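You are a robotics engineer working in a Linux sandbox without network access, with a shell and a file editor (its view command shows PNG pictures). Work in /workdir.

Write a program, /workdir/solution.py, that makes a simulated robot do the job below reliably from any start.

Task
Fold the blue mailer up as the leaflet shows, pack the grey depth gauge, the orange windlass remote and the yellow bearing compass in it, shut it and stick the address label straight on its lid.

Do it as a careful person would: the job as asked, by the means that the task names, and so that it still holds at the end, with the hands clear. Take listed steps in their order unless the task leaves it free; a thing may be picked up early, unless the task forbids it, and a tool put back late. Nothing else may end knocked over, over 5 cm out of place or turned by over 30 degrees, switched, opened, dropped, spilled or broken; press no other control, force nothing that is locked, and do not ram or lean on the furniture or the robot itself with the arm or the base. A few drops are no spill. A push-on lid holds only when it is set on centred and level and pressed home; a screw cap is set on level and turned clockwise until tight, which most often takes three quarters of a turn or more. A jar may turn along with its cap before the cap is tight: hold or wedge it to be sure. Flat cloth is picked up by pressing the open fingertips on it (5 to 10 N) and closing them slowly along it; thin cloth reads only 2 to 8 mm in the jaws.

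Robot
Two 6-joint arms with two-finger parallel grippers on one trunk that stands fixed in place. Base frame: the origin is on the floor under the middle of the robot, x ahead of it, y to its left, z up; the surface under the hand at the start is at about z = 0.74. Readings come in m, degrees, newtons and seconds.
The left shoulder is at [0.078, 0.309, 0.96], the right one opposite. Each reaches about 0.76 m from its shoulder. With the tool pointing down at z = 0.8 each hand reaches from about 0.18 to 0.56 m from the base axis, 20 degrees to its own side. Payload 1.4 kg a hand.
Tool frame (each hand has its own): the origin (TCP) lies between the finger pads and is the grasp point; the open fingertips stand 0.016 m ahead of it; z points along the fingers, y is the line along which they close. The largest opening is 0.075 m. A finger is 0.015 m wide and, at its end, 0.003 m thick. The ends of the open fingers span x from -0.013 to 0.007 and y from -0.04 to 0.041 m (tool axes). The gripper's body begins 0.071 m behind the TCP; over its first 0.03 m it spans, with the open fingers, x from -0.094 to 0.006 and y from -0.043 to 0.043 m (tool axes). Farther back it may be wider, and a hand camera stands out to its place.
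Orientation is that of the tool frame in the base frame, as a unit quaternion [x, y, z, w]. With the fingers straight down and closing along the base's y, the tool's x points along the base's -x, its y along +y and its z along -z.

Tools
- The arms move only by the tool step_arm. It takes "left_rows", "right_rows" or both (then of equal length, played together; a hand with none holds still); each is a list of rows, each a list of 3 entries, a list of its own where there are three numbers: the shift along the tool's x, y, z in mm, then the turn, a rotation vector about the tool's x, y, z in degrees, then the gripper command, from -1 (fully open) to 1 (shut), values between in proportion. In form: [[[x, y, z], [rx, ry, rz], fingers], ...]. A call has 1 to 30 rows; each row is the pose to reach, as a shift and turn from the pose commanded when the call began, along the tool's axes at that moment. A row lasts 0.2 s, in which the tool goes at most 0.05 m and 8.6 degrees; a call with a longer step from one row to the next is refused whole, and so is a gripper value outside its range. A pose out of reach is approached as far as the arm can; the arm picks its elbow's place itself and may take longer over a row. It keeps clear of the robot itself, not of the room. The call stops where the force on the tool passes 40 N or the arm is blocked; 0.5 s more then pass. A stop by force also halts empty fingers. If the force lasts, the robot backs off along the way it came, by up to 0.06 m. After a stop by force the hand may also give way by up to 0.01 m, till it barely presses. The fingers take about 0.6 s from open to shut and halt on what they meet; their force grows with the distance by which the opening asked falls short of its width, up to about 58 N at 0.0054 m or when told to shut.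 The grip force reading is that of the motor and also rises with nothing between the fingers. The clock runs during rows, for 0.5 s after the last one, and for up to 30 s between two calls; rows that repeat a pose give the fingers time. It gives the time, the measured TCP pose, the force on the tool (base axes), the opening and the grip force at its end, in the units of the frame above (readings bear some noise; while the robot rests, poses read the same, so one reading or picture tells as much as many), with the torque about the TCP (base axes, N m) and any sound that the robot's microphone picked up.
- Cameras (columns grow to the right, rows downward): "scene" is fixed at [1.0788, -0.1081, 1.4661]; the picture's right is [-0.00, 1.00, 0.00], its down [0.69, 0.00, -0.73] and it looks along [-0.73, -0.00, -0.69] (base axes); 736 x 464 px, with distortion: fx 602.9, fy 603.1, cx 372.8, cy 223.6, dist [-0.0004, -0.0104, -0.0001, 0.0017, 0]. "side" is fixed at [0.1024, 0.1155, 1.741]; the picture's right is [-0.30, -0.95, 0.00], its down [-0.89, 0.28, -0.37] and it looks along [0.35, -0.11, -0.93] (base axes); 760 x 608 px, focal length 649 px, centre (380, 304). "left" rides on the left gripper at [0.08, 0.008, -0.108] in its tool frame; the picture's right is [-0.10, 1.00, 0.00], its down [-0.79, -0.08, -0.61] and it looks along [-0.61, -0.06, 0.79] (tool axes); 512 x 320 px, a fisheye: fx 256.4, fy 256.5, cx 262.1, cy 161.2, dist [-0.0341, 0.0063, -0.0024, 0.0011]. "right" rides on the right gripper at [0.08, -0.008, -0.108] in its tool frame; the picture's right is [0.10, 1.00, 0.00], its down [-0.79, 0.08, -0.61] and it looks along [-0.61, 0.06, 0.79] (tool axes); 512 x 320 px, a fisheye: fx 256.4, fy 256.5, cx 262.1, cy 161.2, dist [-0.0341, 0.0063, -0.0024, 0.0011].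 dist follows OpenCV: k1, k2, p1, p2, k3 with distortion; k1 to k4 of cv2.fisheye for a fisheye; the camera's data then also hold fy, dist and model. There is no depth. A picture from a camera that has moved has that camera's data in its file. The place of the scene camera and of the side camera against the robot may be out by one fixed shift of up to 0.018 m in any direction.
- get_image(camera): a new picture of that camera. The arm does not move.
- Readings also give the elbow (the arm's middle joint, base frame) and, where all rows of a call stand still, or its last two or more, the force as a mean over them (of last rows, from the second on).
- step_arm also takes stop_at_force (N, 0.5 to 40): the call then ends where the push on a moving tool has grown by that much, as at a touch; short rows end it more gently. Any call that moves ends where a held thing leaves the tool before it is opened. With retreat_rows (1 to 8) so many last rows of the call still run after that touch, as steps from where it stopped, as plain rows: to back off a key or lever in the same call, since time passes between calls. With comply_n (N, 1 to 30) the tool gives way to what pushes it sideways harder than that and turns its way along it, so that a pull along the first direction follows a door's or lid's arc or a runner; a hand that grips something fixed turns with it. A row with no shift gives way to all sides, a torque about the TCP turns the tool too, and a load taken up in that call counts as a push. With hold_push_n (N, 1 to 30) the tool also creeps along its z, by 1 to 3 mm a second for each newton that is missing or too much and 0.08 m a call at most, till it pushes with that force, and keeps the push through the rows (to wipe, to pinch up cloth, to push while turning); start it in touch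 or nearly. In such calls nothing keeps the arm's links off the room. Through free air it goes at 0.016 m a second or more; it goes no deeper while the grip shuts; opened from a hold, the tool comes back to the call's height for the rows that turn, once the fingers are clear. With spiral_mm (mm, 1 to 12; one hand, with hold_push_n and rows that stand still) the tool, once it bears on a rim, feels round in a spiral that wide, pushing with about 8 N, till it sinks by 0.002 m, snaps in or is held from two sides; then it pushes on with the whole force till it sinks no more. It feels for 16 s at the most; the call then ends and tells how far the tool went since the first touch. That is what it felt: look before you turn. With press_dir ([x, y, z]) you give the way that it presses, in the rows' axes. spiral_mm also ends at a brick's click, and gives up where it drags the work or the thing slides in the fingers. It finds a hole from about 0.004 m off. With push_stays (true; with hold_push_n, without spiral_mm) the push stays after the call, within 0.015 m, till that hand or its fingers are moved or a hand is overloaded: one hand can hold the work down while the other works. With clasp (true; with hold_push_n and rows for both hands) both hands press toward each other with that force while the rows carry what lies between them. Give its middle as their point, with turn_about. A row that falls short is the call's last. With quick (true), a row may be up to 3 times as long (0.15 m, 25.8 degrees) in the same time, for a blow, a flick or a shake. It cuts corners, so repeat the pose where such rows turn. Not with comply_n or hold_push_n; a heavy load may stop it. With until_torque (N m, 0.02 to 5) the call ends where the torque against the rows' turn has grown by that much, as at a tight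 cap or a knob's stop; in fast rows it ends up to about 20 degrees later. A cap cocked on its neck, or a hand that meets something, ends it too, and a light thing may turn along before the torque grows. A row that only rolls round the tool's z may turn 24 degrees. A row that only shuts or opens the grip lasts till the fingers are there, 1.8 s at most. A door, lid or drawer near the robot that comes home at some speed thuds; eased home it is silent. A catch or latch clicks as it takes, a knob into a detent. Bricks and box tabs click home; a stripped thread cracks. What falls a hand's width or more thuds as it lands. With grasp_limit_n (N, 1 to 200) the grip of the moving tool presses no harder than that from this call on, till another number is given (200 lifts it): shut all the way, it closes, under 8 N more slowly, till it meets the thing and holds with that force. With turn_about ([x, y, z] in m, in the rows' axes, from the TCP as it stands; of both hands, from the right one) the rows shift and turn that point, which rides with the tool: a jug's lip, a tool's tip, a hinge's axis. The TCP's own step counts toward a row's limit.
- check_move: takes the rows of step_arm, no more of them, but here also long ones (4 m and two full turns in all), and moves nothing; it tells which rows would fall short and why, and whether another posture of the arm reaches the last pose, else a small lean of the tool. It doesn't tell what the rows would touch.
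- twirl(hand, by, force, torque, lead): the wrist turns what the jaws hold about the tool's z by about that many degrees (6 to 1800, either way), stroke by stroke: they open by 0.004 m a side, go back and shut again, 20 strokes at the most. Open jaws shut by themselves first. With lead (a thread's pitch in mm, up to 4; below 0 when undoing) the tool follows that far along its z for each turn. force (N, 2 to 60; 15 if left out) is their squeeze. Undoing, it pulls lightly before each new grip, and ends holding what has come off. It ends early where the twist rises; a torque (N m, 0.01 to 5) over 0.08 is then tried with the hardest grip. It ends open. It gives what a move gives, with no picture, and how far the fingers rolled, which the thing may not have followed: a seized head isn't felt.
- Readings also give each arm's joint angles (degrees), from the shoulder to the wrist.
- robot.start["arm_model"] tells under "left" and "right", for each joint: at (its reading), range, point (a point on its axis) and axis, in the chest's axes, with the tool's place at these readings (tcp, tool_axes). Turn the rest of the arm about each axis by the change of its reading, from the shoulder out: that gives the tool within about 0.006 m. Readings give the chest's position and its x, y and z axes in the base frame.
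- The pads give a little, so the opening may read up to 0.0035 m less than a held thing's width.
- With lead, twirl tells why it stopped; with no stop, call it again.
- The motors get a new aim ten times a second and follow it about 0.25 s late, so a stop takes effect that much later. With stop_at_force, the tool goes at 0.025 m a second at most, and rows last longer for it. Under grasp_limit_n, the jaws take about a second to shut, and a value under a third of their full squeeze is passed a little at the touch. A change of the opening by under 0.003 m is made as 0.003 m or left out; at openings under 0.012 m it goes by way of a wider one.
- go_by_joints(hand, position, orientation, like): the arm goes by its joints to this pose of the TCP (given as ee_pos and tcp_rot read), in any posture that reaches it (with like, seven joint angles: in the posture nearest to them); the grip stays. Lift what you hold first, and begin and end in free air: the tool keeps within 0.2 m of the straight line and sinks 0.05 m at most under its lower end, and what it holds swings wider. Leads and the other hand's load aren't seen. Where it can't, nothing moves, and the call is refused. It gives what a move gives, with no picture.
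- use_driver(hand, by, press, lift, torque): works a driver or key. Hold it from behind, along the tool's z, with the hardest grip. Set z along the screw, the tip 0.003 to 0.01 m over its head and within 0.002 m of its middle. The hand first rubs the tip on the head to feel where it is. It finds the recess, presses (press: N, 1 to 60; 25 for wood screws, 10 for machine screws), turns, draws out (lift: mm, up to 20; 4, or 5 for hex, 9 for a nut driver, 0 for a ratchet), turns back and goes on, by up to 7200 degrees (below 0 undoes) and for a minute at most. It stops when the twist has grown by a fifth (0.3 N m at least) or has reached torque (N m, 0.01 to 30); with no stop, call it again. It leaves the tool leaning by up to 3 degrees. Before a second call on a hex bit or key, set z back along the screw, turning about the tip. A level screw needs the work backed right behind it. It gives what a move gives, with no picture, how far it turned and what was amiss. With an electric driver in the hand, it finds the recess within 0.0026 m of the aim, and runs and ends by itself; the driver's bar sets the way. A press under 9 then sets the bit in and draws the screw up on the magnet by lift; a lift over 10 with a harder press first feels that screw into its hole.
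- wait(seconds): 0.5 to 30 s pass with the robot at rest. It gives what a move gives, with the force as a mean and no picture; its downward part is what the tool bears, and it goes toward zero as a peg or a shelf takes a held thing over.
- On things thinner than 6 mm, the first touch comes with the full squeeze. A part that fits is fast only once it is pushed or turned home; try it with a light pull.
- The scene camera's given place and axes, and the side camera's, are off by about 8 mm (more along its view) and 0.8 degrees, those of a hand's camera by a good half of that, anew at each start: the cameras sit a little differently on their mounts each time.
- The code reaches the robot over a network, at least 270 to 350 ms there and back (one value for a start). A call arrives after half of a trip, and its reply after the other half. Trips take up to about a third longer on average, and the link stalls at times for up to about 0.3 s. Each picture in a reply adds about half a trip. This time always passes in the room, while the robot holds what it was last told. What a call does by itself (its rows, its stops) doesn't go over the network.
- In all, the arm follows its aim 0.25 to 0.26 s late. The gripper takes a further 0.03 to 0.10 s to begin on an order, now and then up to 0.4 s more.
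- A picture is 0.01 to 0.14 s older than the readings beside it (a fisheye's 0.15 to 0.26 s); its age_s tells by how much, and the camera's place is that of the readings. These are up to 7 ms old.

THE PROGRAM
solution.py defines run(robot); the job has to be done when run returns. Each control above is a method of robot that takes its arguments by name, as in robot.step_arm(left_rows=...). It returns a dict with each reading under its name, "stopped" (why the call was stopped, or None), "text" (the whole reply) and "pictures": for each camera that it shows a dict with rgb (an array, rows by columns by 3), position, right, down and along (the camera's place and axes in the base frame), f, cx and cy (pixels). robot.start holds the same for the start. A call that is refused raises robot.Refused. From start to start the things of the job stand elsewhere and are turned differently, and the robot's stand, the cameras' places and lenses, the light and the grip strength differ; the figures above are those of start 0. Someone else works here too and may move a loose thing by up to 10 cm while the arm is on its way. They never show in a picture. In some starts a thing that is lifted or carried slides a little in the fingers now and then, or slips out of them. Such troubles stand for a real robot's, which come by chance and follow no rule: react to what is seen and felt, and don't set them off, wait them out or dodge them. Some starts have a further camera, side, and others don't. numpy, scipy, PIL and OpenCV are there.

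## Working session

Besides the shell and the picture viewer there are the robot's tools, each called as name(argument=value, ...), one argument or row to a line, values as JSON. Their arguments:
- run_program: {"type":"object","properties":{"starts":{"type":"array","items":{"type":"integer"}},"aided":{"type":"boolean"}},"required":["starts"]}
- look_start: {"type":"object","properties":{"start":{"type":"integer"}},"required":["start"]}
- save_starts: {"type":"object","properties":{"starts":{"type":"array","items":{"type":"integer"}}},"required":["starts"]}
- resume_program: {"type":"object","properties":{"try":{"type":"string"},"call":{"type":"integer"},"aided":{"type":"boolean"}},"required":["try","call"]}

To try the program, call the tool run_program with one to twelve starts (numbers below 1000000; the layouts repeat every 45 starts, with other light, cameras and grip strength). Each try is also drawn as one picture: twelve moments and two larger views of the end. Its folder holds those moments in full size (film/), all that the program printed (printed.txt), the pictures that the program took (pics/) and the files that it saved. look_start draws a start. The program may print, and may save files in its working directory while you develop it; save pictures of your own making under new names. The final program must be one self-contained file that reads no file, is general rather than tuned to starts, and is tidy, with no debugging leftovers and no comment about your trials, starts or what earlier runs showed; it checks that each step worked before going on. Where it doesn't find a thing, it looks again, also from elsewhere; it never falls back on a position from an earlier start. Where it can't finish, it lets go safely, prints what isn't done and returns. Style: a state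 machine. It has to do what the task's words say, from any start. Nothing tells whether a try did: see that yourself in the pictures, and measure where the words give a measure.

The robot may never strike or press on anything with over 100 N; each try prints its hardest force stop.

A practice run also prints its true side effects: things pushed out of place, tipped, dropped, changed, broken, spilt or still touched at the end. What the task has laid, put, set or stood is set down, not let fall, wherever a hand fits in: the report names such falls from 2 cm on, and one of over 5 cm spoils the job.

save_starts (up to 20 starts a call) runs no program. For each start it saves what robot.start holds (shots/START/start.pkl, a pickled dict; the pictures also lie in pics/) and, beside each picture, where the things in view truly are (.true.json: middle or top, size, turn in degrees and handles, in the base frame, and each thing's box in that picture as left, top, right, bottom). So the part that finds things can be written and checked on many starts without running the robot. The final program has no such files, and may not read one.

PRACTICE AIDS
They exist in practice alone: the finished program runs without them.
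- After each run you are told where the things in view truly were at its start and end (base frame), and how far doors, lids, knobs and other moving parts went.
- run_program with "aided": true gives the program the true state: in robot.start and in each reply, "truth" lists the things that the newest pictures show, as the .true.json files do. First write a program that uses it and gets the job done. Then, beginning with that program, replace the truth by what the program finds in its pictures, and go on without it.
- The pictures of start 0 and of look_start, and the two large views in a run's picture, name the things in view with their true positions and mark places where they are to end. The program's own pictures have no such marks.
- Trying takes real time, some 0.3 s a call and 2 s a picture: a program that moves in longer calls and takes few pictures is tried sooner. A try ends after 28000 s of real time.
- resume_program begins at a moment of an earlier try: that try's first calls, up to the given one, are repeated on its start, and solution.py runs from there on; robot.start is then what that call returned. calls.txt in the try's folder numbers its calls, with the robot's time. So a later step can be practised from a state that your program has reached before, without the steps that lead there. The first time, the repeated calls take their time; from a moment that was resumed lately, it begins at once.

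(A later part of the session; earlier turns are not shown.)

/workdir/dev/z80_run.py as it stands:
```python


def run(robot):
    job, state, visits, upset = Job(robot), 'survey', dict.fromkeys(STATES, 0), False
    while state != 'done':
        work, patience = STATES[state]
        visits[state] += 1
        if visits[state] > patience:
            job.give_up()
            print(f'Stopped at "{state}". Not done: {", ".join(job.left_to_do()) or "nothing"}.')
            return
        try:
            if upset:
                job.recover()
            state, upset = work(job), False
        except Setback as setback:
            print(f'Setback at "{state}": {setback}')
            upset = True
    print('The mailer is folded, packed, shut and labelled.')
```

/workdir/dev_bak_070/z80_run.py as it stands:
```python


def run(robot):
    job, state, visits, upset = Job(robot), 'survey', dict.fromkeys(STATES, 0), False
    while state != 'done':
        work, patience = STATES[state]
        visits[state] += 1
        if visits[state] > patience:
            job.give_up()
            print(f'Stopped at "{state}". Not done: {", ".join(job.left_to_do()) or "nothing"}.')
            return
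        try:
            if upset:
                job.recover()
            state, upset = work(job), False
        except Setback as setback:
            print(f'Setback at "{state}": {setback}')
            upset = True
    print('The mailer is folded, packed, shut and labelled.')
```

```bash
cd /workdir/dev; ls; wc -l p*.py z80_run.py; cat p60_hands.py
```

```text
cl.py
dry
dry.py
dry_all.txt
e40.py
e41.py
e42.py
e43.py
e44.py
ed.py
edges.pkl
hyp.pkl
last.py
lay.py
lib.py
mk.sh
mont.py
old
old2
p10_base.py
p15_body.py
p20_model.py
p25_view.py
p30_fit.py
p40_arm.py
p42_room.py
p44_things.py
p45_eyes.py
p50_work.py
p55_flap.py
p56_lid.py
p57_pack.py
p58_label.py
p60_hands.py
p70_job.py
pk.py
pr.sh
prof.out
prof.py
rs.sh
sec.py
syn.py
t36.py
t37.py
t38.py
t39.py
t40.py
t41.py
t42.py
t43.py
t44.py
t45.py
t46.py
t47.py
t48.py
t49.py
t50.py
t51.py
t52.py
t60.py
t61.py
t62.py
t63.py
t64.py
t65.py
t66.py
t67.py
t68.py
t69.py
t70.py
t71.py
t72.py
t80.py
t81.py
t82.py
t83.py
t84.py
t85.py
t86.py
t87.py
t88.py
t89.py
t90.py
t91.py
t92.py
t93.py
t94.py
t95.py
t_cal.py
things.pkl
tr.sh
util.py
wet.py
x_dev.py
z80_run.py
zoom.py
   187 p10_base.py
    60 p15_body.py
    82 p20_model.py
    99 p25_view.py
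   229 p30_fit.py
   228 p40_arm.py
   154 p42_room.py
   109 p44_things.py
   123 p45_eyes.py
   266 p50_work.py
   310 p55_flap.py
   111 p56_lid.py
    71 p57_pack.py
    64 p58_label.py
   426 p60_hands.py
   535 p70_job.py
    18 pk.py
     5 prof.py
    19 z80_run.py
  3096 total


# ---------------------------------------------------------------- choosing hands and places, and doing the folds

ROOMY, TIGHT = 0.7, 0.45
EITHER = (-1, 1)
ANY_LEAN = [(-180, 180), (-50, 50), (-45, 45)]
BACK_EAR_GRIP = [(0.08, 0.115), (0.02, 0.047), (-90, 120), EITHER]
WALL_GRIP = [(-0.042, 0.03), (0.022, 0.045), (-46, 46), EITHER]
FRONT_GRIP = [(-0.08, 0.08), (0.022, 0.04), (-46, 46), EITHER]
ANY_PUSH = [(0.016, 0.022)] + 2 * [(-180, 180), (-58, 58), (-45, 45)]
INNER_GRIP = [(-0.045, 0.045), (0.025, 0.052), (-100, 100), EITHER]
ROLL = [(-0.03, 0.025), (-45, 10), (14, 30)]
SEAT = [(-0.02, 0.02), EITHER, (-25, 25), (-14, 14), (0.004, 0.05)]


def card_balls(mailer):
    """The mailer's cut edges as balls in its own frame."""
    index = np.flatnonzero(SAMPLE_CUT & ~SAMPLE_SLIT)[::2]
    points = carry(mailer.at(np.eye(4)).frames()[SAMPLE_PANEL[index]], vector(*SAMPLE_PLACE[index].T, CARD / 2))
    return vector(*points.T, CARD / 2)


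def hands_for(name):
    """Both hands, first the one on that panel's side."""
    return ('left', 'right') if name.startswith('left') else ('right', 'left')


def either(hands, build, bounds):
    """The options to do one errand with one of these hands."""
    return [[Errand(hand, build, bounds)] for hand in hands]


class Hands(Workplace):
    """Plans manoeuvres and carries them out.

    An option is a list of errands: the first is to be done now, the others must be possible at the same place.
    """

    def __init__(self, robot):
        super().__init__(robot)
        self.wish = None        # the spot where the mailer had best lie
        self.cramped = 0        # how often in a row no room was found; then other spots and closer shaves are tried
        self.unsure = {}        # ranges of the folds that were worked on and are not yet measured
        self.letting_go = None  # the hand that helps with one errand, and its steps to leave the mailer
        self.hoist = None       # the hand that holds the back wall up, its step to do so, and its steps to leave
        self.carrier = None     # the hand that carries an item or the label

    def free_hands(self, first='left'):
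        busy = self.hoist[0] if self.hoist else self.carrier
        return [hand for hand in (first, OTHER[first]) if hand != busy]

    def states_of(self, worker):
        """A function that gives the states through which a worker takes the mailer, wherever that then lies."""
        folds = [step.card.folds for step in worker().steps][::-2]
        return lambda: [self.mailer] + [self.mailer.folded(state) for state in folds[::-1]]

    def bearing_down(self, press=15):
        """Makes the errands on which the other hand could hold the mailer still for a worker."""
        def hold(worker):
            pushes, states, hand = worker().steps, self.states_of(worker), OTHER[worker.hand]
            if not self.locked:
                return [Errand(hand, lambda *p: bear_down(states(), pushes, press, *p), [
                    (-0.05, 0.06 if self.mailer.folds['back'] > 3 else 0.24), (-0.16, 0.16), (-180, 180), (-40, 40), (0.035, 0.07)])]
            side = hand if hand in self.locked else self.locked[0]
            return [Errand(hand, lambda *p: wall_grip(states(), side, 12, *p), WALL_GRIP),
                    Errand(hand, lambda *p: wall_grip(states(), 'front', 10, *p), FRONT_GRIP)][:len(self.locked)]
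        return hold

    def roomiest(self, errands, other, enough=ROOMY):
        """The plan for the first of the errands that has room, else the best one."""
        plans = []
        for errand in errands:
            plans.append(self.plan(errand, other))
            if plans[-1].margin > enough:
                break
        return max(plans, key=lambda plan: plan.margin)

    def team(self, errand, hold):
        """The least margin and the plans of a worker and its helper, who take turns to make room for each other."""
        teams, other = [], None
        for attempt in range(3):
            worker = self.plan(errand, other)
            if worker.margin < 0 and other is None:
                return worker.margin, worker, None
            helper = self.roomiest(hold(worker), self.sweep(worker))
            teams.append((min(worker.margin, helper.margin), worker, helper))
            if helper.margin > min(teams[0][1].margin - 0.01, ROOMY) and worker.margin > min(teams[0][1].margin - 0.15, ROOMY):
                break
            other = self.sweep(self.roomiest(hold(worker), self.sweep(worker, 0.08)) if attempt == 0 else helper)
        return max(teams, key=lambda team: team[0])

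    def choose(self, options, hold=None):
        """The least margin, the errand and the helper's errand of the first option that has room, else of the best."""
        best = (-np.inf,)
        for errand, *others in options:
            if hold:
                margin, worker, helper = self.team(errand, hold)
            else:
                worker, helper = self.plan(errand, self.parked(OTHER[errand.hand])), None
                margin = worker.margin
            margin = min([margin] + [self.plan(other).margin for other in others if margin > 0])
            best = max(best, (margin, worker, helper), key=lambda choice: choice[0])
            if margin > ROOMY:
                break
        return best

    def station(self, errands):
        """The errands' least margin with the mailer at the spot that suits them best, and that spot."""
        balls, back, start = card_balls(self.mailer), inverse(self.mailer.place), spot_of(self.mailer.place)
        cuts = np.cumsum([3] + [len(errand.bounds) for errand in errands[:-1]])
        lack = min(self.room.gaps(moved_balls(self.mailer.place, balls)).min(), 0)

        def margins(tries):
            spots, *numbers = np.split(tries, cuts, 1)
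            places, halfway = on_table(spots), on_table((spots + start) / 2)
            return np.column_stack(
                [self.room.gaps(moved_balls(places, balls)).min(1) / 0.008, (spots[:, 0] - self.room.edge - 0.06) / 0.025,
                 (self.room.gaps(moved_balls(halfway, balls)).min(1) - lack) / 0.008 + 1.5]
                + [self.margins(errand.hand, errand.build(*own.T), None, places @ back) for errand, own in zip(errands, numbers)])

        wish = self.wish + bool(self.cramped) * self.random.uniform(-1, 1, 3) * (0.04, 0.05, 25)
        bounds = [(0.26, 0.44), (wish[1] - 0.12, wish[1] + 0.1), (-55, 35)]
        best = optimise(lambda tries: merit(margins(tries), -size((tries[:, :3] - wish) / (0.15, 0.5, 80))),
                        *zip(*bounds + [bound for errand in errands for bound in errand.bounds]), self.random, 360, 8)[0]
        return margins(best[None]).min(), best[:3]

    def way_to(self, spot):
        """Places through which the mailer can slide to a spot, or None."""
        balls, start, share = card_balls(self.mailer), spot_of(self.mailer.place), np.linspace(0, 1, 13)[:, None]

        def places(bends):
            bulge = bends[..., None, :3] * (1 - share) + bends[..., None, 3:] * share
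            return on_table(start + share * (spot - start) + 4 * share * (1 - share) * bulge * (0.05, 0.05, 20))

        ends = self.room.gaps(moved_balls(on_table([start, spot]), balls)).min(1)
        wanted = np.minimum(0.006, np.minimum(ends[0] + 0.01 * share, ends[1] + 0.01 * (1 - share)))[:, 0]

        def lack(bends):
            return np.maximum(wanted - self.room.gaps(moved_balls(places(bends), balls)).min(-1), 0).max(-1)

        bends = np.zeros(6)
        if lack(bends) > 0.001:
            bends = optimise(lambda tries: -lack(tries) - 0.0005 * size(tries), [-1] * 6, [1] * 6, self.random, 60, 6)[0]
        return list(places(bends)[2::2]) if lack(bends) < 0.005 else None

    def handles(self):
        """The standing flaps by which the mailer can be slid before it has a finished wall."""
        return [side + ' back ear' for side in ('right', 'left') if 65 < self.mailer.folds[side + ' back ear'] < 110]

    def slide(self, spot):
        """Slides the mailer to a spot, by a finished wall or else by a standing ear; tells whether it could.

        A back wall that is half up is held a little higher on the way: were it bent back, the lid would tip the blank over.
        """
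        way = self.way_to(spot)
        if way is None:
            return False

        def states():
            back = self.mailer.folds['back']
            led = self.mailer.folded({'back': back + 6 * (20 < back < 70)})
            raised = [led.at(shift(0, 0, 0.002) @ place) for place in [self.mailer.place] + way]
            return [self.mailer] + raised + [self.mailer.at(way[-1])]

        options = [option for side in self.locked for option in either(
            hands_for(side), lambda *p, side=side: wall_grip(states(), side, 0, *p), WALL_GRIP)]
        options = options or [option for name in self.handles() for option in either(
            hands_for(name), lambda *p, name=name: crank(self.mailer, name, [name], states(), [], 0, *p), BACK_EAR_GRIP)]
        margin, worker, _ = self.choose(options)
        if margin < 0.15:
            return False
        self.park(OTHER[worker.hand])
        steps = self.arrive(worker)
        self.grasp(worker.hand, steps)
        self.motion.move(worker.hand, steps['work'][:-1], speed=0.012, rate=3)
        self.motion.settle([worker.hand])
        self.mailer = steps['work'][-1].card
        self.motion.move(worker.hand, steps['work'][-1:] + steps['leave'], speed=0.015, slips=3)
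        self.look(self.eyes.views(worker.hand, 'scene'), 0.007, 3)
        return True

    def prepare(self, options, hold=None):
        """Plans an errand and its helper, if need be after sliding the mailer to where there is room for them."""
        margin, worker, helper = self.choose(options, hold)
        if margin < TIGHT and (self.locked or self.handles()) and self.mailer.folds['lid'] < 60:
            stations = []
            for errands in 3 * options:
                stations.append(self.station(errands))
                if max(stations, key=lambda station: station[0])[0] > (ROOMY if len(stations) < len(options) else TIGHT):
                    break
            for better, spot in sorted(stations, key=lambda station: -station[0]):
                if better > margin + 0.1 and self.slide(spot):
                    margin, worker, helper = self.choose(options, hold)
                    break
        self.cramped = 0 if margin > max(0.05 - 0.15 * self.cramped, -0.55) else self.cramped + 1
        if self.cramped:
            raise Setback('there is no room for the hands')
        return worker, helper

    def arrive(self, errand, doubts=(), held=None):
        """Takes a hand to the start of its errand, looks at the mailer again, and gives the manoeuvre."""
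        first, before = errand()['hover'][0], self.mailer.place
        self.travel(errand.hand, first.pose, first.told, held)
        self.look(self.eyes.views(errand.hand, 'scene'), doubts=doubts)
        way, angle = apart(before, self.mailer.place)
        if way > 0.012 or angle > 5:
            raise Setback('the mailer has moved')
        steps = errand()
        self.motion.move(errand.hand, steps['hover'])
        self.motion.settle([errand.hand])
        return steps

    def grasp(self, hand, steps, force=25, thinnest=0.001):
        self.motion.move(hand, steps['enter'], speed=0.006)
        for limit in sorted({25, force}) if steps['shut'] else ():
            self.motion.move(hand, steps['shut'], grasp_limit_n=limit)
            if self.arms[hand].opening < thinnest:
                raise Setback('the fingers hold nothing')

    def begin(self, options, hold=None, doubts=()):
        """Plans one of the options, sets the helper on if it has one, and takes the worker to its start."""
        if self.hoist:
            worker = self.roomiest([errand for errand, *_ in options if errand.hand != self.hoist[0]], self.posture(self.hoist[0]))
            if worker.margin < 0.05:
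                self.cramped = 1
                raise Setback('there is no room beside the hand that holds the back wall')
            return worker, self.arrive(worker, doubts)
        worker, helper = self.prepare(options, hold)
        self.park(worker.hand if helper else OTHER[worker.hand])
        if helper:
            steps = self.arrive(helper)
            self.grasp(helper.hand, steps)
            self.motion.move(helper.hand, steps['work'][-1], speed=0.008)
            self.letting_go = helper.hand, steps['leave']
        return worker, self.arrive(worker, doubts)

    def let_go(self):
        if self.letting_go:
            (hand, steps), self.letting_go = self.letting_go, None
            self.motion.move(hand, steps, speed=0.015, slips=3)

    def lower_hoist(self):
        if self.hoist:
            (hand, _, steps), self.hoist = self.hoist, None
            self.letting_go = hand, steps
        self.let_go()

    def verify(self, hand, expected):
        """Lets go of the mailer and measures the folds that were worked on."""
        self.mailer = self.mailer.folded(expected)
        self.let_go()
        self.measure(self.free_hands(hand), self.unsure)
        self.unsure = {}

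    def withdraw(self, hand):
        """Frees a hand from whatever it was doing, far enough for its fingers to be clear of a wall between them."""
        arm, card = self.arms[hand], self.mailer.frames()
        pose, squeezing = arm.pose, arm.grip < arm.opening - 0.0008
        opening = min(arm.opening + 0.018, OPEN) if squeezing else arm.opening

        def margin(tool):
            joints, stretch = arm.true.solve(tool)
            margins = self.room.margins(Posture(arm, joints, opening), card, self.posture(OTHER[hand]))
            return min(margins.min(), stretch / 5, 1.3)

        if squeezing or arm.load.any() or margin(pose) < 1.3 or carry(pose, (0, 0, TIP))[2] < TABLE + 0.075:
            ways = [length * unit(Z * up - pose[:3, 2]) for length in (0.08, 0.045) for up in (0, 0.6, 3)]
            away = max((shift(*way) @ pose for way in ways), key=margin)
            self.motion.move(hand, [Step(pose, opening)] * 3 + [Step(away, opening)], speed=0.012, slips=3, grasp_limit_n=200)

    def recover(self):
        """After a setback: takes the hands away and looks how things stand."""
        if self.mailer is None:
            return
        helper, self.letting_go = self.letting_go and self.letting_go[0], None
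        if self.hoist and (self.cramped or self.arms[self.hoist[0]].opening < 0.001):
            helper, self.hoist = self.hoist[0], None
            self.unsure['back'] = (30, 90)
        if self.hoist:
            self.motion.move(*self.hoist[:2], speed=0.008, slips=3)
        free = self.free_hands(OTHER[helper or 'right'])
        for hand in free:
            self.withdraw(hand)
        for hand in free:
            self.park(hand)
        if self.eyes.calibrated:
            middle = carry(self.mailer.place, 0.03 * Z)
            self.look([self.behold(free[self.random.integers(len(free))], middle), self.eyes.view('scene')], 0.01, 4,
                      ranges=self.unsure)
            self.measure(free, self.unsure)
            self.unsure = {}

    def pinch(self, name, along):
        """Creases a flat flap, so that its edge stands off the table."""
        worker, steps = self.begin(self.pinching(name, along))
        hand, rest = worker.hand, self.mailer.folds[name]
        self.unsure = {name: (0, 40)}
        self.motion.move(hand, steps['land'], speed=0.004)
        self.motion.move(hand, steps['squeeze'], grasp_limit_n=8)
        for part in (steps['lift'][:4], steps['lift'][4:]):
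            self.motion.move(hand, part, grasp_limit_n=8, rate=3)
        caught = self.arms[hand].opening > 1.5 * steps['lift'][0].told
        self.motion.wait(10 if caught else 0.5)
        self.motion.move(hand, steps['leave'], grasp_limit_n=200, slips=3)
        self.verify(hand, {name: 0.6 * (rest + worker.numbers[3]) - 7 if caught else rest})

    def pinching(self, name, along):
        return either(hands_for(name), lambda *p: edge_pinch(self.mailer, name, *p), [along, EITHER, (-35, 35), (31, 50)])

    def push_over(self, name, along, top, press):
        """Pushes a creased flap far over, so that it springs back to upright."""
        def states():
            angles = [angle for angle in (35, 55, 75, 95, 115, 130, 139) if self.mailer.folds[name] + 5 < angle < top - 3]
            return [self.mailer] + [self.mailer.folded({name: angle}) for angle in angles + [top, 0.595 * top]]

        worker, steps = self.begin(either(hands_for(name), lambda *p: push(states(), name, name, *p), [along] + ANY_PUSH),
                                   self.bearing_down(press), {name: 3})
        hand, ears = worker.hand, [side + ' front ear' for side in SIDE if name == 'front']
        self.unsure = {name: (0, 105)} | dict.fromkeys(ears, (-25, -5))
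        self.motion.move(hand, steps['enter'], speed=0.004)
        boost = self.motion.bear(hand, steps['fold'], speed=0.008)
        self.motion.follow({hand: [steps['fold'][-1].boosted(boost)]}, speed=0.008)
        self.motion.wait(12)
        self.motion.move(hand, [step.boosted(min(boost, 1)) for step in steps['leave']], speed=0.015)
        self.verify(hand, {name: 0.595 * top} | dict.fromkeys(ears, -14))

    def cranking(self, name, crease, tops, bounds, hands, end=None, gap=0.022):
        """The options to crank a crease by a flap. A flap that leads another crease is held a little farther in,
        because card that is bent back does not spring back."""
        def build(top, *grip):
            mailer = self.mailer.folded({name: self.mailer.folds[name] + 7 * (name != crease)})
            return stroke(mailer, name, crease, top, springs_to(top) if end is None else end, 5 * (name != crease), *grip, gap=gap)

        return [option for top in tops for option in either(hands, lambda *p, top=top: build(top, *p), bounds)]

    def crank_over(self, crease, options, doubts, force=200):
        worker, steps = self.begin(options, self.bearing_down(), doubts)
        hand, top = worker.hand, steps['work'][-1].card.folds[crease]
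        self.grasp(hand, steps, force)
        rest = self.mailer.folds[crease]
        self.unsure = {crease: (min(rest, top) - 10, max(rest, 0.6 * top) + 6)}
        self.motion.move(hand, steps['work'])
        self.motion.wait(10)
        self.motion.move(hand, steps['ease'] + steps['leave'], speed=0.02, slips=3)
        self.verify(hand, {crease: top if top < rest else max(0.59 * top - (7 if crease == 'back' else 2), rest)})

    def squeeze_over(self, name, top):
        """Folds a wing far over against the lid, so that it springs back to square."""
        def build(*p):
            return squeeze([self.mailer] + bending(self.mailer, {name: top}, {name: springs_to(top)}), name, *p)

        worker, steps = self.begin(either(hands_for(name), build, [(0.185, 0.215), (0.04, 0.048), (-75, 75), (0, 25), EITHER]),
                                   self.bearing_down(), {name: 3, 'lid': 3})
        hand, count = worker.hand, 1 + int(np.argmax([step.card.folds[name] for step in steps['fold']]))
        self.unsure = {name: (30, 110)}
        self.motion.move(hand, steps['enter'], speed=0.012)
        self.motion.move(hand, steps['fold'][:count], speed=0.008, slips=3, grasp_limit_n=200)
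        self.motion.wait(10)
        self.motion.move(hand, steps['fold'][count:] + steps['leave'], speed=0.012, slips=3)
        self.verify(hand, {name: 0.58 * top})

    def raising(self, side, folds=()):
        def states():
            mailer = self.mailer.folded(dict(folds))
            rest = np.array([mailer.folds[name] for name in wall_parts(side)])
            bends = [(angle, rest[1] + 5 * give, rest[2] + 11 * give) for angle, give in
                     ((7, 0.4), (18, 0.8), (32, 1), (48, 1), (64, 1), (80, 1), (88, 1)) if angle > rest[0] + 4]
            return [mailer] + [mailer.folded(dict(zip(wall_parts(side), bend))) for bend in bends + [(48, *rest[1:])]]

        return Errand(side, lambda *p: push(states(), side + ' inner', side + ' outer', *p), [(-0.035, 0.035)] + ANY_PUSH)

    def rolling(self, side, folds=()):
        return Errand(side, lambda *p: roll(self.mailer.folded(dict(folds)), side, *p), ROLL)

    def raise_side(self, side):
        """Creases a side wall by pushing its inner wall up."""
        outer, top, inner = wall_parts(side)
        steps = self.begin([[self.raising(side)]], self.bearing_down(), {inner: 3})[1]
        self.unsure = {outer: (0, 70), inner: (0, 80)}
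        self.motion.move(side, steps['enter'], speed=0.004)
        self.motion.move(side, steps['fold'], speed=0.008)
        self.motion.wait(4)
        self.motion.move(side, steps['leave'], speed=0.015)
        self.verify(side, {outer: 45, inner: self.mailer.folds[inner] + 2})

    def roll_side(self, side):
        outer, top, inner = wall_parts(side)
        steps = self.begin([[self.rolling(side)]], self.bearing_down(), {outer: 3, inner: 3})[1]
        self.unsure, clicks = {outer: (30, 90), inner: (10, 110)}, self.motion.clicks
        self.motion.move(side, steps['enter'] + steps['bend'][:3], speed=0.01, grasp_limit_n=200)
        self.motion.follow({side: steps['bend'][3:]}, 0.004, speed=0.006, slips=3)
        self.mailer = self.mailer.folded({top: 54})
        self.motion.follow({side: steps['comb']}, 0.004, speed=0.006, slips=3)
        self.motion.wait(8)
        self.motion.follow({side: steps['squeeze']}, 0.003, speed=0.004, slips=3)
        for again, light in (([], 6), ([(steps['again'], 6)], 11)):
            for part, force in again + [(steps['shut'][:2], 50), (steps['shut'][2:], 50)] + [([step] * 2, light) for step in steps['drag']]:
                if self.motion.clicks == clicks:
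                    self.motion.move(side, part, speed=0.002, slips=3, grasp_limit_n=force)
        self.motion.move(side, steps['leave'], speed=0.012, slips=3, grasp_limit_n=200)
        self.check_lock(side, clicks)

    def seat_side(self, side):
        clicks, options = self.motion.clicks, either(hands_for(side), lambda *p: seat(self.mailer, side, *p), SEAT)
        worker, steps = self.begin(options, doubts={side + ' outer': 2})
        self.unsure = {side + ' outer': (30, 90), side + ' inner': (10, 110)}
        self.motion.move(worker.hand, steps['enter'], speed=0.008)
        for step in steps['work']:
            self.motion.move(worker.hand, [step] * 2, speed=0.003)
        self.motion.move(worker.hand, steps['leave'], speed=0.01)
        self.check_lock(side, clicks)

    def check_lock(self, side, clicks):
        """Takes a wall as locked if its tabs have clicked, and else measures how it stands."""
        standing = dict(zip(wall_parts(side), (90, 82, 98)))
        if self.motion.clicks == clicks:
            self.verify(side, standing)
            if self.mailer.folds[side + ' outer'] < 82:
                self.mailer = self.mailer.folded({side + ' top': 54, side + ' inner': 62})
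            return
        self.locked.append(side)
        self.unsure = {}
        self.mailer = self.mailer.folded(standing | dict.fromkeys(ears_of(side), 90) | {'front': 88.5, 'back': 89})
        self.lower_hoist()
        self.look(self.eyes.views(*SIDE, 'scene'), 0.008, 4, {'lid': 3})
```

```bash
cd /workdir/dev; cat z80_run.py; cat mk.sh; cat x_dev.py; cat e40.py; cat ed.py
```

```text
def run(robot):
    job, state, visits, upset = Job(robot), 'survey', dict.fromkeys(STATES, 0), False
    while state != 'done':
        work, patience = STATES[state]
        visits[state] += 1
        if visits[state] > patience:
            job.give_up()
            print(f'Stopped at "{state}". Not done: {", ".join(job.left_to_do()) or "nothing"}.')
            return
        try:
            if upset:
                job.recover()
            state, upset = work(job), False
        except Setback as setback:
            print(f'Setback at "{state}": {setback}')
            upset = True
    print('The mailer is folded, packed, shut and labelled.')
#!/bin/bash
cd /workdir/dev; cat p[0-9][0-9]_*.py "$@" > ../solution.py; python3 -m py_compile ../solution.py; date


# ---- development harness
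import sys, pickle, glob, os, time, traceback, collections
np.set_printoptions(precision=3,suppress=True,linewidth=200)
SHORT=lambda n:n.replace('blue mailer ','').replace('lid wing','wing').replace('wall top','top').replace(' wall','').replace('lid tuck','tuck').replace('tuck flap','tuck')
ABB=lambda k:k.replace('right ','R').replace('left ','L').replace(' ear','E').replace('front','fr').replace('back','bk')
class Spy:
    def __init__(s,robot,n=0): s.r=robot; s.n=n; s.truth={}; s.log=[]; s.job=None; s.fresh={}
    def __getattr__(s,k):
        a=getattr(s.r,k)
        if k in('start','Refused') or not callable(a): return a
        def f(**kw):
            try: r=a(**kw)
            finally: s.n+=1
            if k=='get_image':
                for t in r.get('truth') or []: s.truth[t['name']]=t; s.fresh[t['name']]=s.n
                s.log.append(dict(n=s.n,cam=kw['camera'],truth=r.get('truth'),state=freeze(s.job)))
            elif r.get('stopped') or any(w in r.get('text','') for w in('out of reach','sound','click','heard')): P('  !!',s.n,r.get('stopped'),[l[:150] for l in r['text'].split('\n') if not l.startswith(('left_','right_','chest','time','stopped'))])
            return r
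        return f
LINES=[]
def P(*a): LINES.append(' '.join(str(x) for x in a))
def freeze(j):
    def plain(o):
        if isinstance(o,dict): return {k:plain(v) for k,v in o.items() if k not in('robot','pictures','truth','arm_model','random','letting_go','step','hoist','taken')}
        if isinstance(o,(list,tuple)): return type(o)(plain(v) for v in o)
        if type(o).__name__=='View': return dict(__cls='View',**{k:v for k,v in o.__dict__.items() if k in('size','focal','centre','fisheye','dist','nominal','camera')})
        if type(o).__name__ in('Arm','Motion','Eyes','Room','Mailer','Linkage') or o is j: return dict(__cls=type(o).__name__,**plain({k:v for k,v in o.__dict__.items() if not(k=='arms' and o is not j)}))
        if isinstance(o,np.ndarray): return o.copy()
        return o
    return plain(j)
def thaw(d,robot,cls=None):
    def build(o):
        if isinstance(o,dict) and '__cls' in o:
            x=object.__new__((cls or Dev) if o is d else globals()[o['__cls']]); x.__dict__.update({k:build(v) for k,v in o.items() if k!='__cls'}); return x
        if isinstance(o,dict): return {k:build(v) for k,v in o.items()}
        if isinstance(o,(list,tuple)): return type(o)(build(v) for v in o)
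        return o.copy() if isinstance(o,np.ndarray) else o
    j=build(d)
    for a in j.arms.values(): a.step=None
    for v in getattr(j.eyes,'last',{}).values(): v.mask=np.zeros(v.size[::-1],np.uint8)
    j.motion.arms=j.eyes.arms=j.arms; j.motion.robot=j.eyes.robot=robot; j.random=np.random.default_rng(1); j.letting_go=None; j.hoist=None
    j.room.__dict__.setdefault('edge',0.)
    for k,v in DEFAULTS.items(): j.__dict__.setdefault(k,copy.copy(v))
    return j
DEFAULTS={'put_off':[],'item':None,'cramped':0,'labelled':False,'taken':None}
def true_folds(j): return {SHORT(t['name']):t['now'] for t in j.motion.robot.truth.values() if 'now' in t}
def brief(F): return ' '.join('%s=%.0f'%(ABB(k),v) for k,v in F.items() if abs(v)>=1.5 and not 88.5<v<91.5 or k in('lid',) and abs(v)>1.5)
def errs(j):
    T=true_folds(j); F=j.motion.robot.fresh
    return ' '.join('%s %.0f/%.0f'%(ABB(k),j.mailer.folds[k],v) for k,v in T.items() if abs(v-j.mailer.folds[k])>2.5 and k.split()[-1] not in('top',) and not(k.split()[0] in j.locked and 'inner' in k))
def tr(j,n):
    t=j.motion.robot.truth.get({'label':'address label'}.get(n,n))
    return '%s yaw %.0f tilt %.0f'%(t['centre'],t['yaw'],t['tilt']) if t else '-'
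def sp(p): return '(%.3f %.3f %.0f)'%tuple(p)
class Dev(Job):
    def choose(s,options,hold=None):
        t=time.process_time(); r=super().choose(options,hold)
        P('  choose %.1f'%r[0],r[1].hand[0],r[1].numbers.round(3).tolist(),s.margins(r[1].hand,r[1].build(*r[1].numbers[:,None]))[0].round(1) if r[0]<.7 else '',*(('help %.1f'%r[2].margin,r[2].numbers.round(2).tolist()) if r[2] else ()),'%.0fs'%(time.process_time()-t)); return r
    def station(s,errands):
        t=time.process_time(); r=super().station(errands); P('  station %.1f'%r[0],sp(r[1]),errands[0].hand[0],'%.0fs'%(time.process_time()-t)); return r
    def plan(s,errand,other=None):
        r=super().plan(errand,other)
        if 'rake_item' in (sys._getframe(1).f_code.co_name,sys._getframe(2).f_code.co_name): P('  rake %.1f'%r.margin,np.round(errand.build.args,3).tolist(),r.numbers.round(3).tolist(),s.margins(r.hand,r.build(*r.numbers[:,None]))[0].round(1))
        return r
    def find_things(s):
        r=super().find_things(); P('  edge %.3f'%s.room.edge,[round(t['centre'][0]-.41,3) for n,t in s.motion.robot.truth.items() if 'basket' in n]); return r
    def slide(s,spot):
        r=super().slide(spot); P('  slide',r,sp(spot),'->',sp(spot_of(s.mailer.place))); return r
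    def look(s,views,*a,**k):
        f=super().look(views,*a,**k); R=k.get('ranges') or {}
        P('  ',s.motion.robot.n,'look',''.join(v.camera[0] for v in views),'q%.2f'%f.quality,sp(spot_of(s.mailer.place)),' '.join('%s=%.0f%s'%(ABB(n),f.mailer.folds[n],'' if f.shows(n) else '?') for n in R),'|',errs(s)); return f
    def sight(s,name,views):
        r=super().sight(name,views); P('  ',s.motion.robot.n,'sight',name.split()[-1],r,'%.2f'%MATCH[0],sp(spot_of(s.places[name])) if r else '',tr(s,name)); return r
    def check_grip(s,shape,views,doubt,sag=np.eye(4)):
        e=s.arms[s.carrier].pose@inverse(s.grip)@sag; r=super().check_grip(shape,views,doubt,sag); d=inverse(e)@MATCH[1] if len(MATCH)>1 else e
        P('  ',s.motion.robot.n,'grip',r,'%.2f'%MATCH[0],(1000*d[:2,3]).round(1),'%.1f'%yaw_of(d),'expected',e[:3,3].round(3),'%.0f'%yaw_of(e),tr(s,s.item or 'label')); return r
    def grasp(s,hand,steps,*a):
        try: super().grasp(hand,steps,*a)
        finally:
            if steps['shut']: P('  ',s.motion.robot.n,'grasp',hand[0],'%.1f'%(1000*s.arms[hand].opening))
MATCH=[0]; _refine=refine
def refine(*a,**k):
    r=_refine(*a,**k); MATCH[:]=r[::-1]; return r
_wait=Motion.wait
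def _spy_wait(s,seconds):
    _wait(s,seconds)
    if seconds>=3 and isinstance(s.robot,Spy) and PEEK:
        j=s.robot.job; j.eyes.view('scene'); T=true_folds(j)
        P('  ',s.robot.n,'held',' '.join('%s=%.1f'%(ABB(n),T.get(n,-99)) for n in j.unsure),' '.join('%s op %.1f lag %.1f F %s'%(h[0],1000*a.opening,1000*apart(a.pose,a.meant)[0],a.force.round()) for h,a in s.arms.items() if a.load.any()))
Motion.wait=_spy_wait; PEEK=True
TRACED={'pinch','roll_side','seat_side','raise_side','shut_lid','lay_item','peel_label','lay_label'}
PEEKED={'seat_side','shut_lid'}
_order=Motion.order; CALLS=[]
def _spy_order(s,tool,**k):
    spy=s.robot; stack=[]; f=sys._getframe(1)
    while f: stack.append(f.f_code.co_name); f=f.f_back
    line=[fr.lineno for fr in traceback.extract_stack() if fr.name in TRACED|{'push_over','crank_over','squeeze_over'}]
    try: _order(s,tool,**k)
    finally:
        if isinstance(spy,Spy) and spy.job is not None:
            j=spy.job; free=any(w in stack for w in('travel','settle','arrive','approach','recover','verify','prepare'))
            r=dict(n=spy.n,tool=tool,stack=stack[:8],line=line,t=s.reply['time'],stopped=s.reply['stopped'],args={a:b for a,b in k.items() if 'rows' not in a},rows={h:len(k.get(h+'_rows',())) for h in SIDE},
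                arms={h:dict(pose=a.pose,meant=a.meant,aim=a.aim.copy(),goal=a.goal.copy(),reading=a.reading.copy(),load=np.array(a.load),force=a.force.copy(),opening=a.opening,grip=a.grip,squeeze=a.squeeze,moment=s.reply.get(h+'_moment')) for h,a in s.arms.items()},
                place=j.mailer.place if j.mailer else None)
            if PEEK and tool=='step_arm' and not free and PEEKED&set(stack):
                reply=spy.r.get_image(camera='scene'); spy.n+=1
                r['truth']=reply.get('truth'); spy.log.append(dict(n=spy.n,cam='scene',truth=r['truth'],state=freeze(j),peek=1))
            CALLS.append(r)
Motion.order=_spy_order
def stored(run,n): return pickle.load(open('/workdir/runs/%s/cp.pkl'%run,'rb'))[n]
def drive(robot,resume=None,until='done',cls=None,patience=99,state=None):
    spy=Spy(robot); cps={}
    if resume:
        first,d=stored(*resume); spy.n=resume[1]; j=thaw(d,spy,cls); state=state or first
    else: j=(cls or Dev)(spy); state='survey'
    spy.job=j; visits=collections.Counter(); hurt=False; sets=[]; times=[]
    try:
        while state not in('done',until) and visits[state]<min(STATES[state][1],{'lock the walls':12}.get(state,99)) and len(sets)<=patience:
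            visits[state]+=1
            try:
                if hurt: j.recover(); hurt=False
                cps[spy.n]=(state,freeze(j)); P('#',spy.n,state,'t%.0f cpu%.0f'%(j.motion.reply['time'],time.process_time()),'|',brief(true_folds(j)))
                state=getattr(j,STATES[state][0].__name__)()
            except Setback as e:
                w=[f.name for f in traceback.extract_tb(e.__traceback__)][1:]; P('  SETBACK',spy.n,e,'/'.join(w)); hurt=True; sets.append('%d %s: %s'%(spy.n,state,str(e)[:70]))
        if not hurt: cps[spy.n]=(state,freeze(j))
    except Exception: P(traceback.format_exc()); print(traceback.format_exc()[-900:])
    finally:
        if type(robot).__name__!='Nobody':
            pickle.dump(cps,open('cp.pkl','wb')); pickle.dump(spy.log,open('log.pkl','wb')); pickle.dump(CALLS,open('calls.pkl','wb')); open('trace.txt','w').write('\n'.join(LINES)+'\n')
            print('END',state,spy.n,'t%.0f cpu%.0f'%(j.motion.reply['time'],time.process_time()),brief(true_folds(j))); print('\n'.join(sets[:8]))
    return j,state,sets
def run(robot): drive(robot,patience=6)
def sub(f,a,b):
    s=open(f).read(); assert s.count(a)==1,(f,a,s.count(a)); open(f,'w').write(s.replace(a,b))
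def cut(f,a,b,new=''):
    s=open(f).read(); assert s.count(a)==1,(f,a,s.count(a)); i=s.index(a); k=s.index(b,i) if b else len(s); open(f,'w').write(s[:i]+new+s[k:])
```

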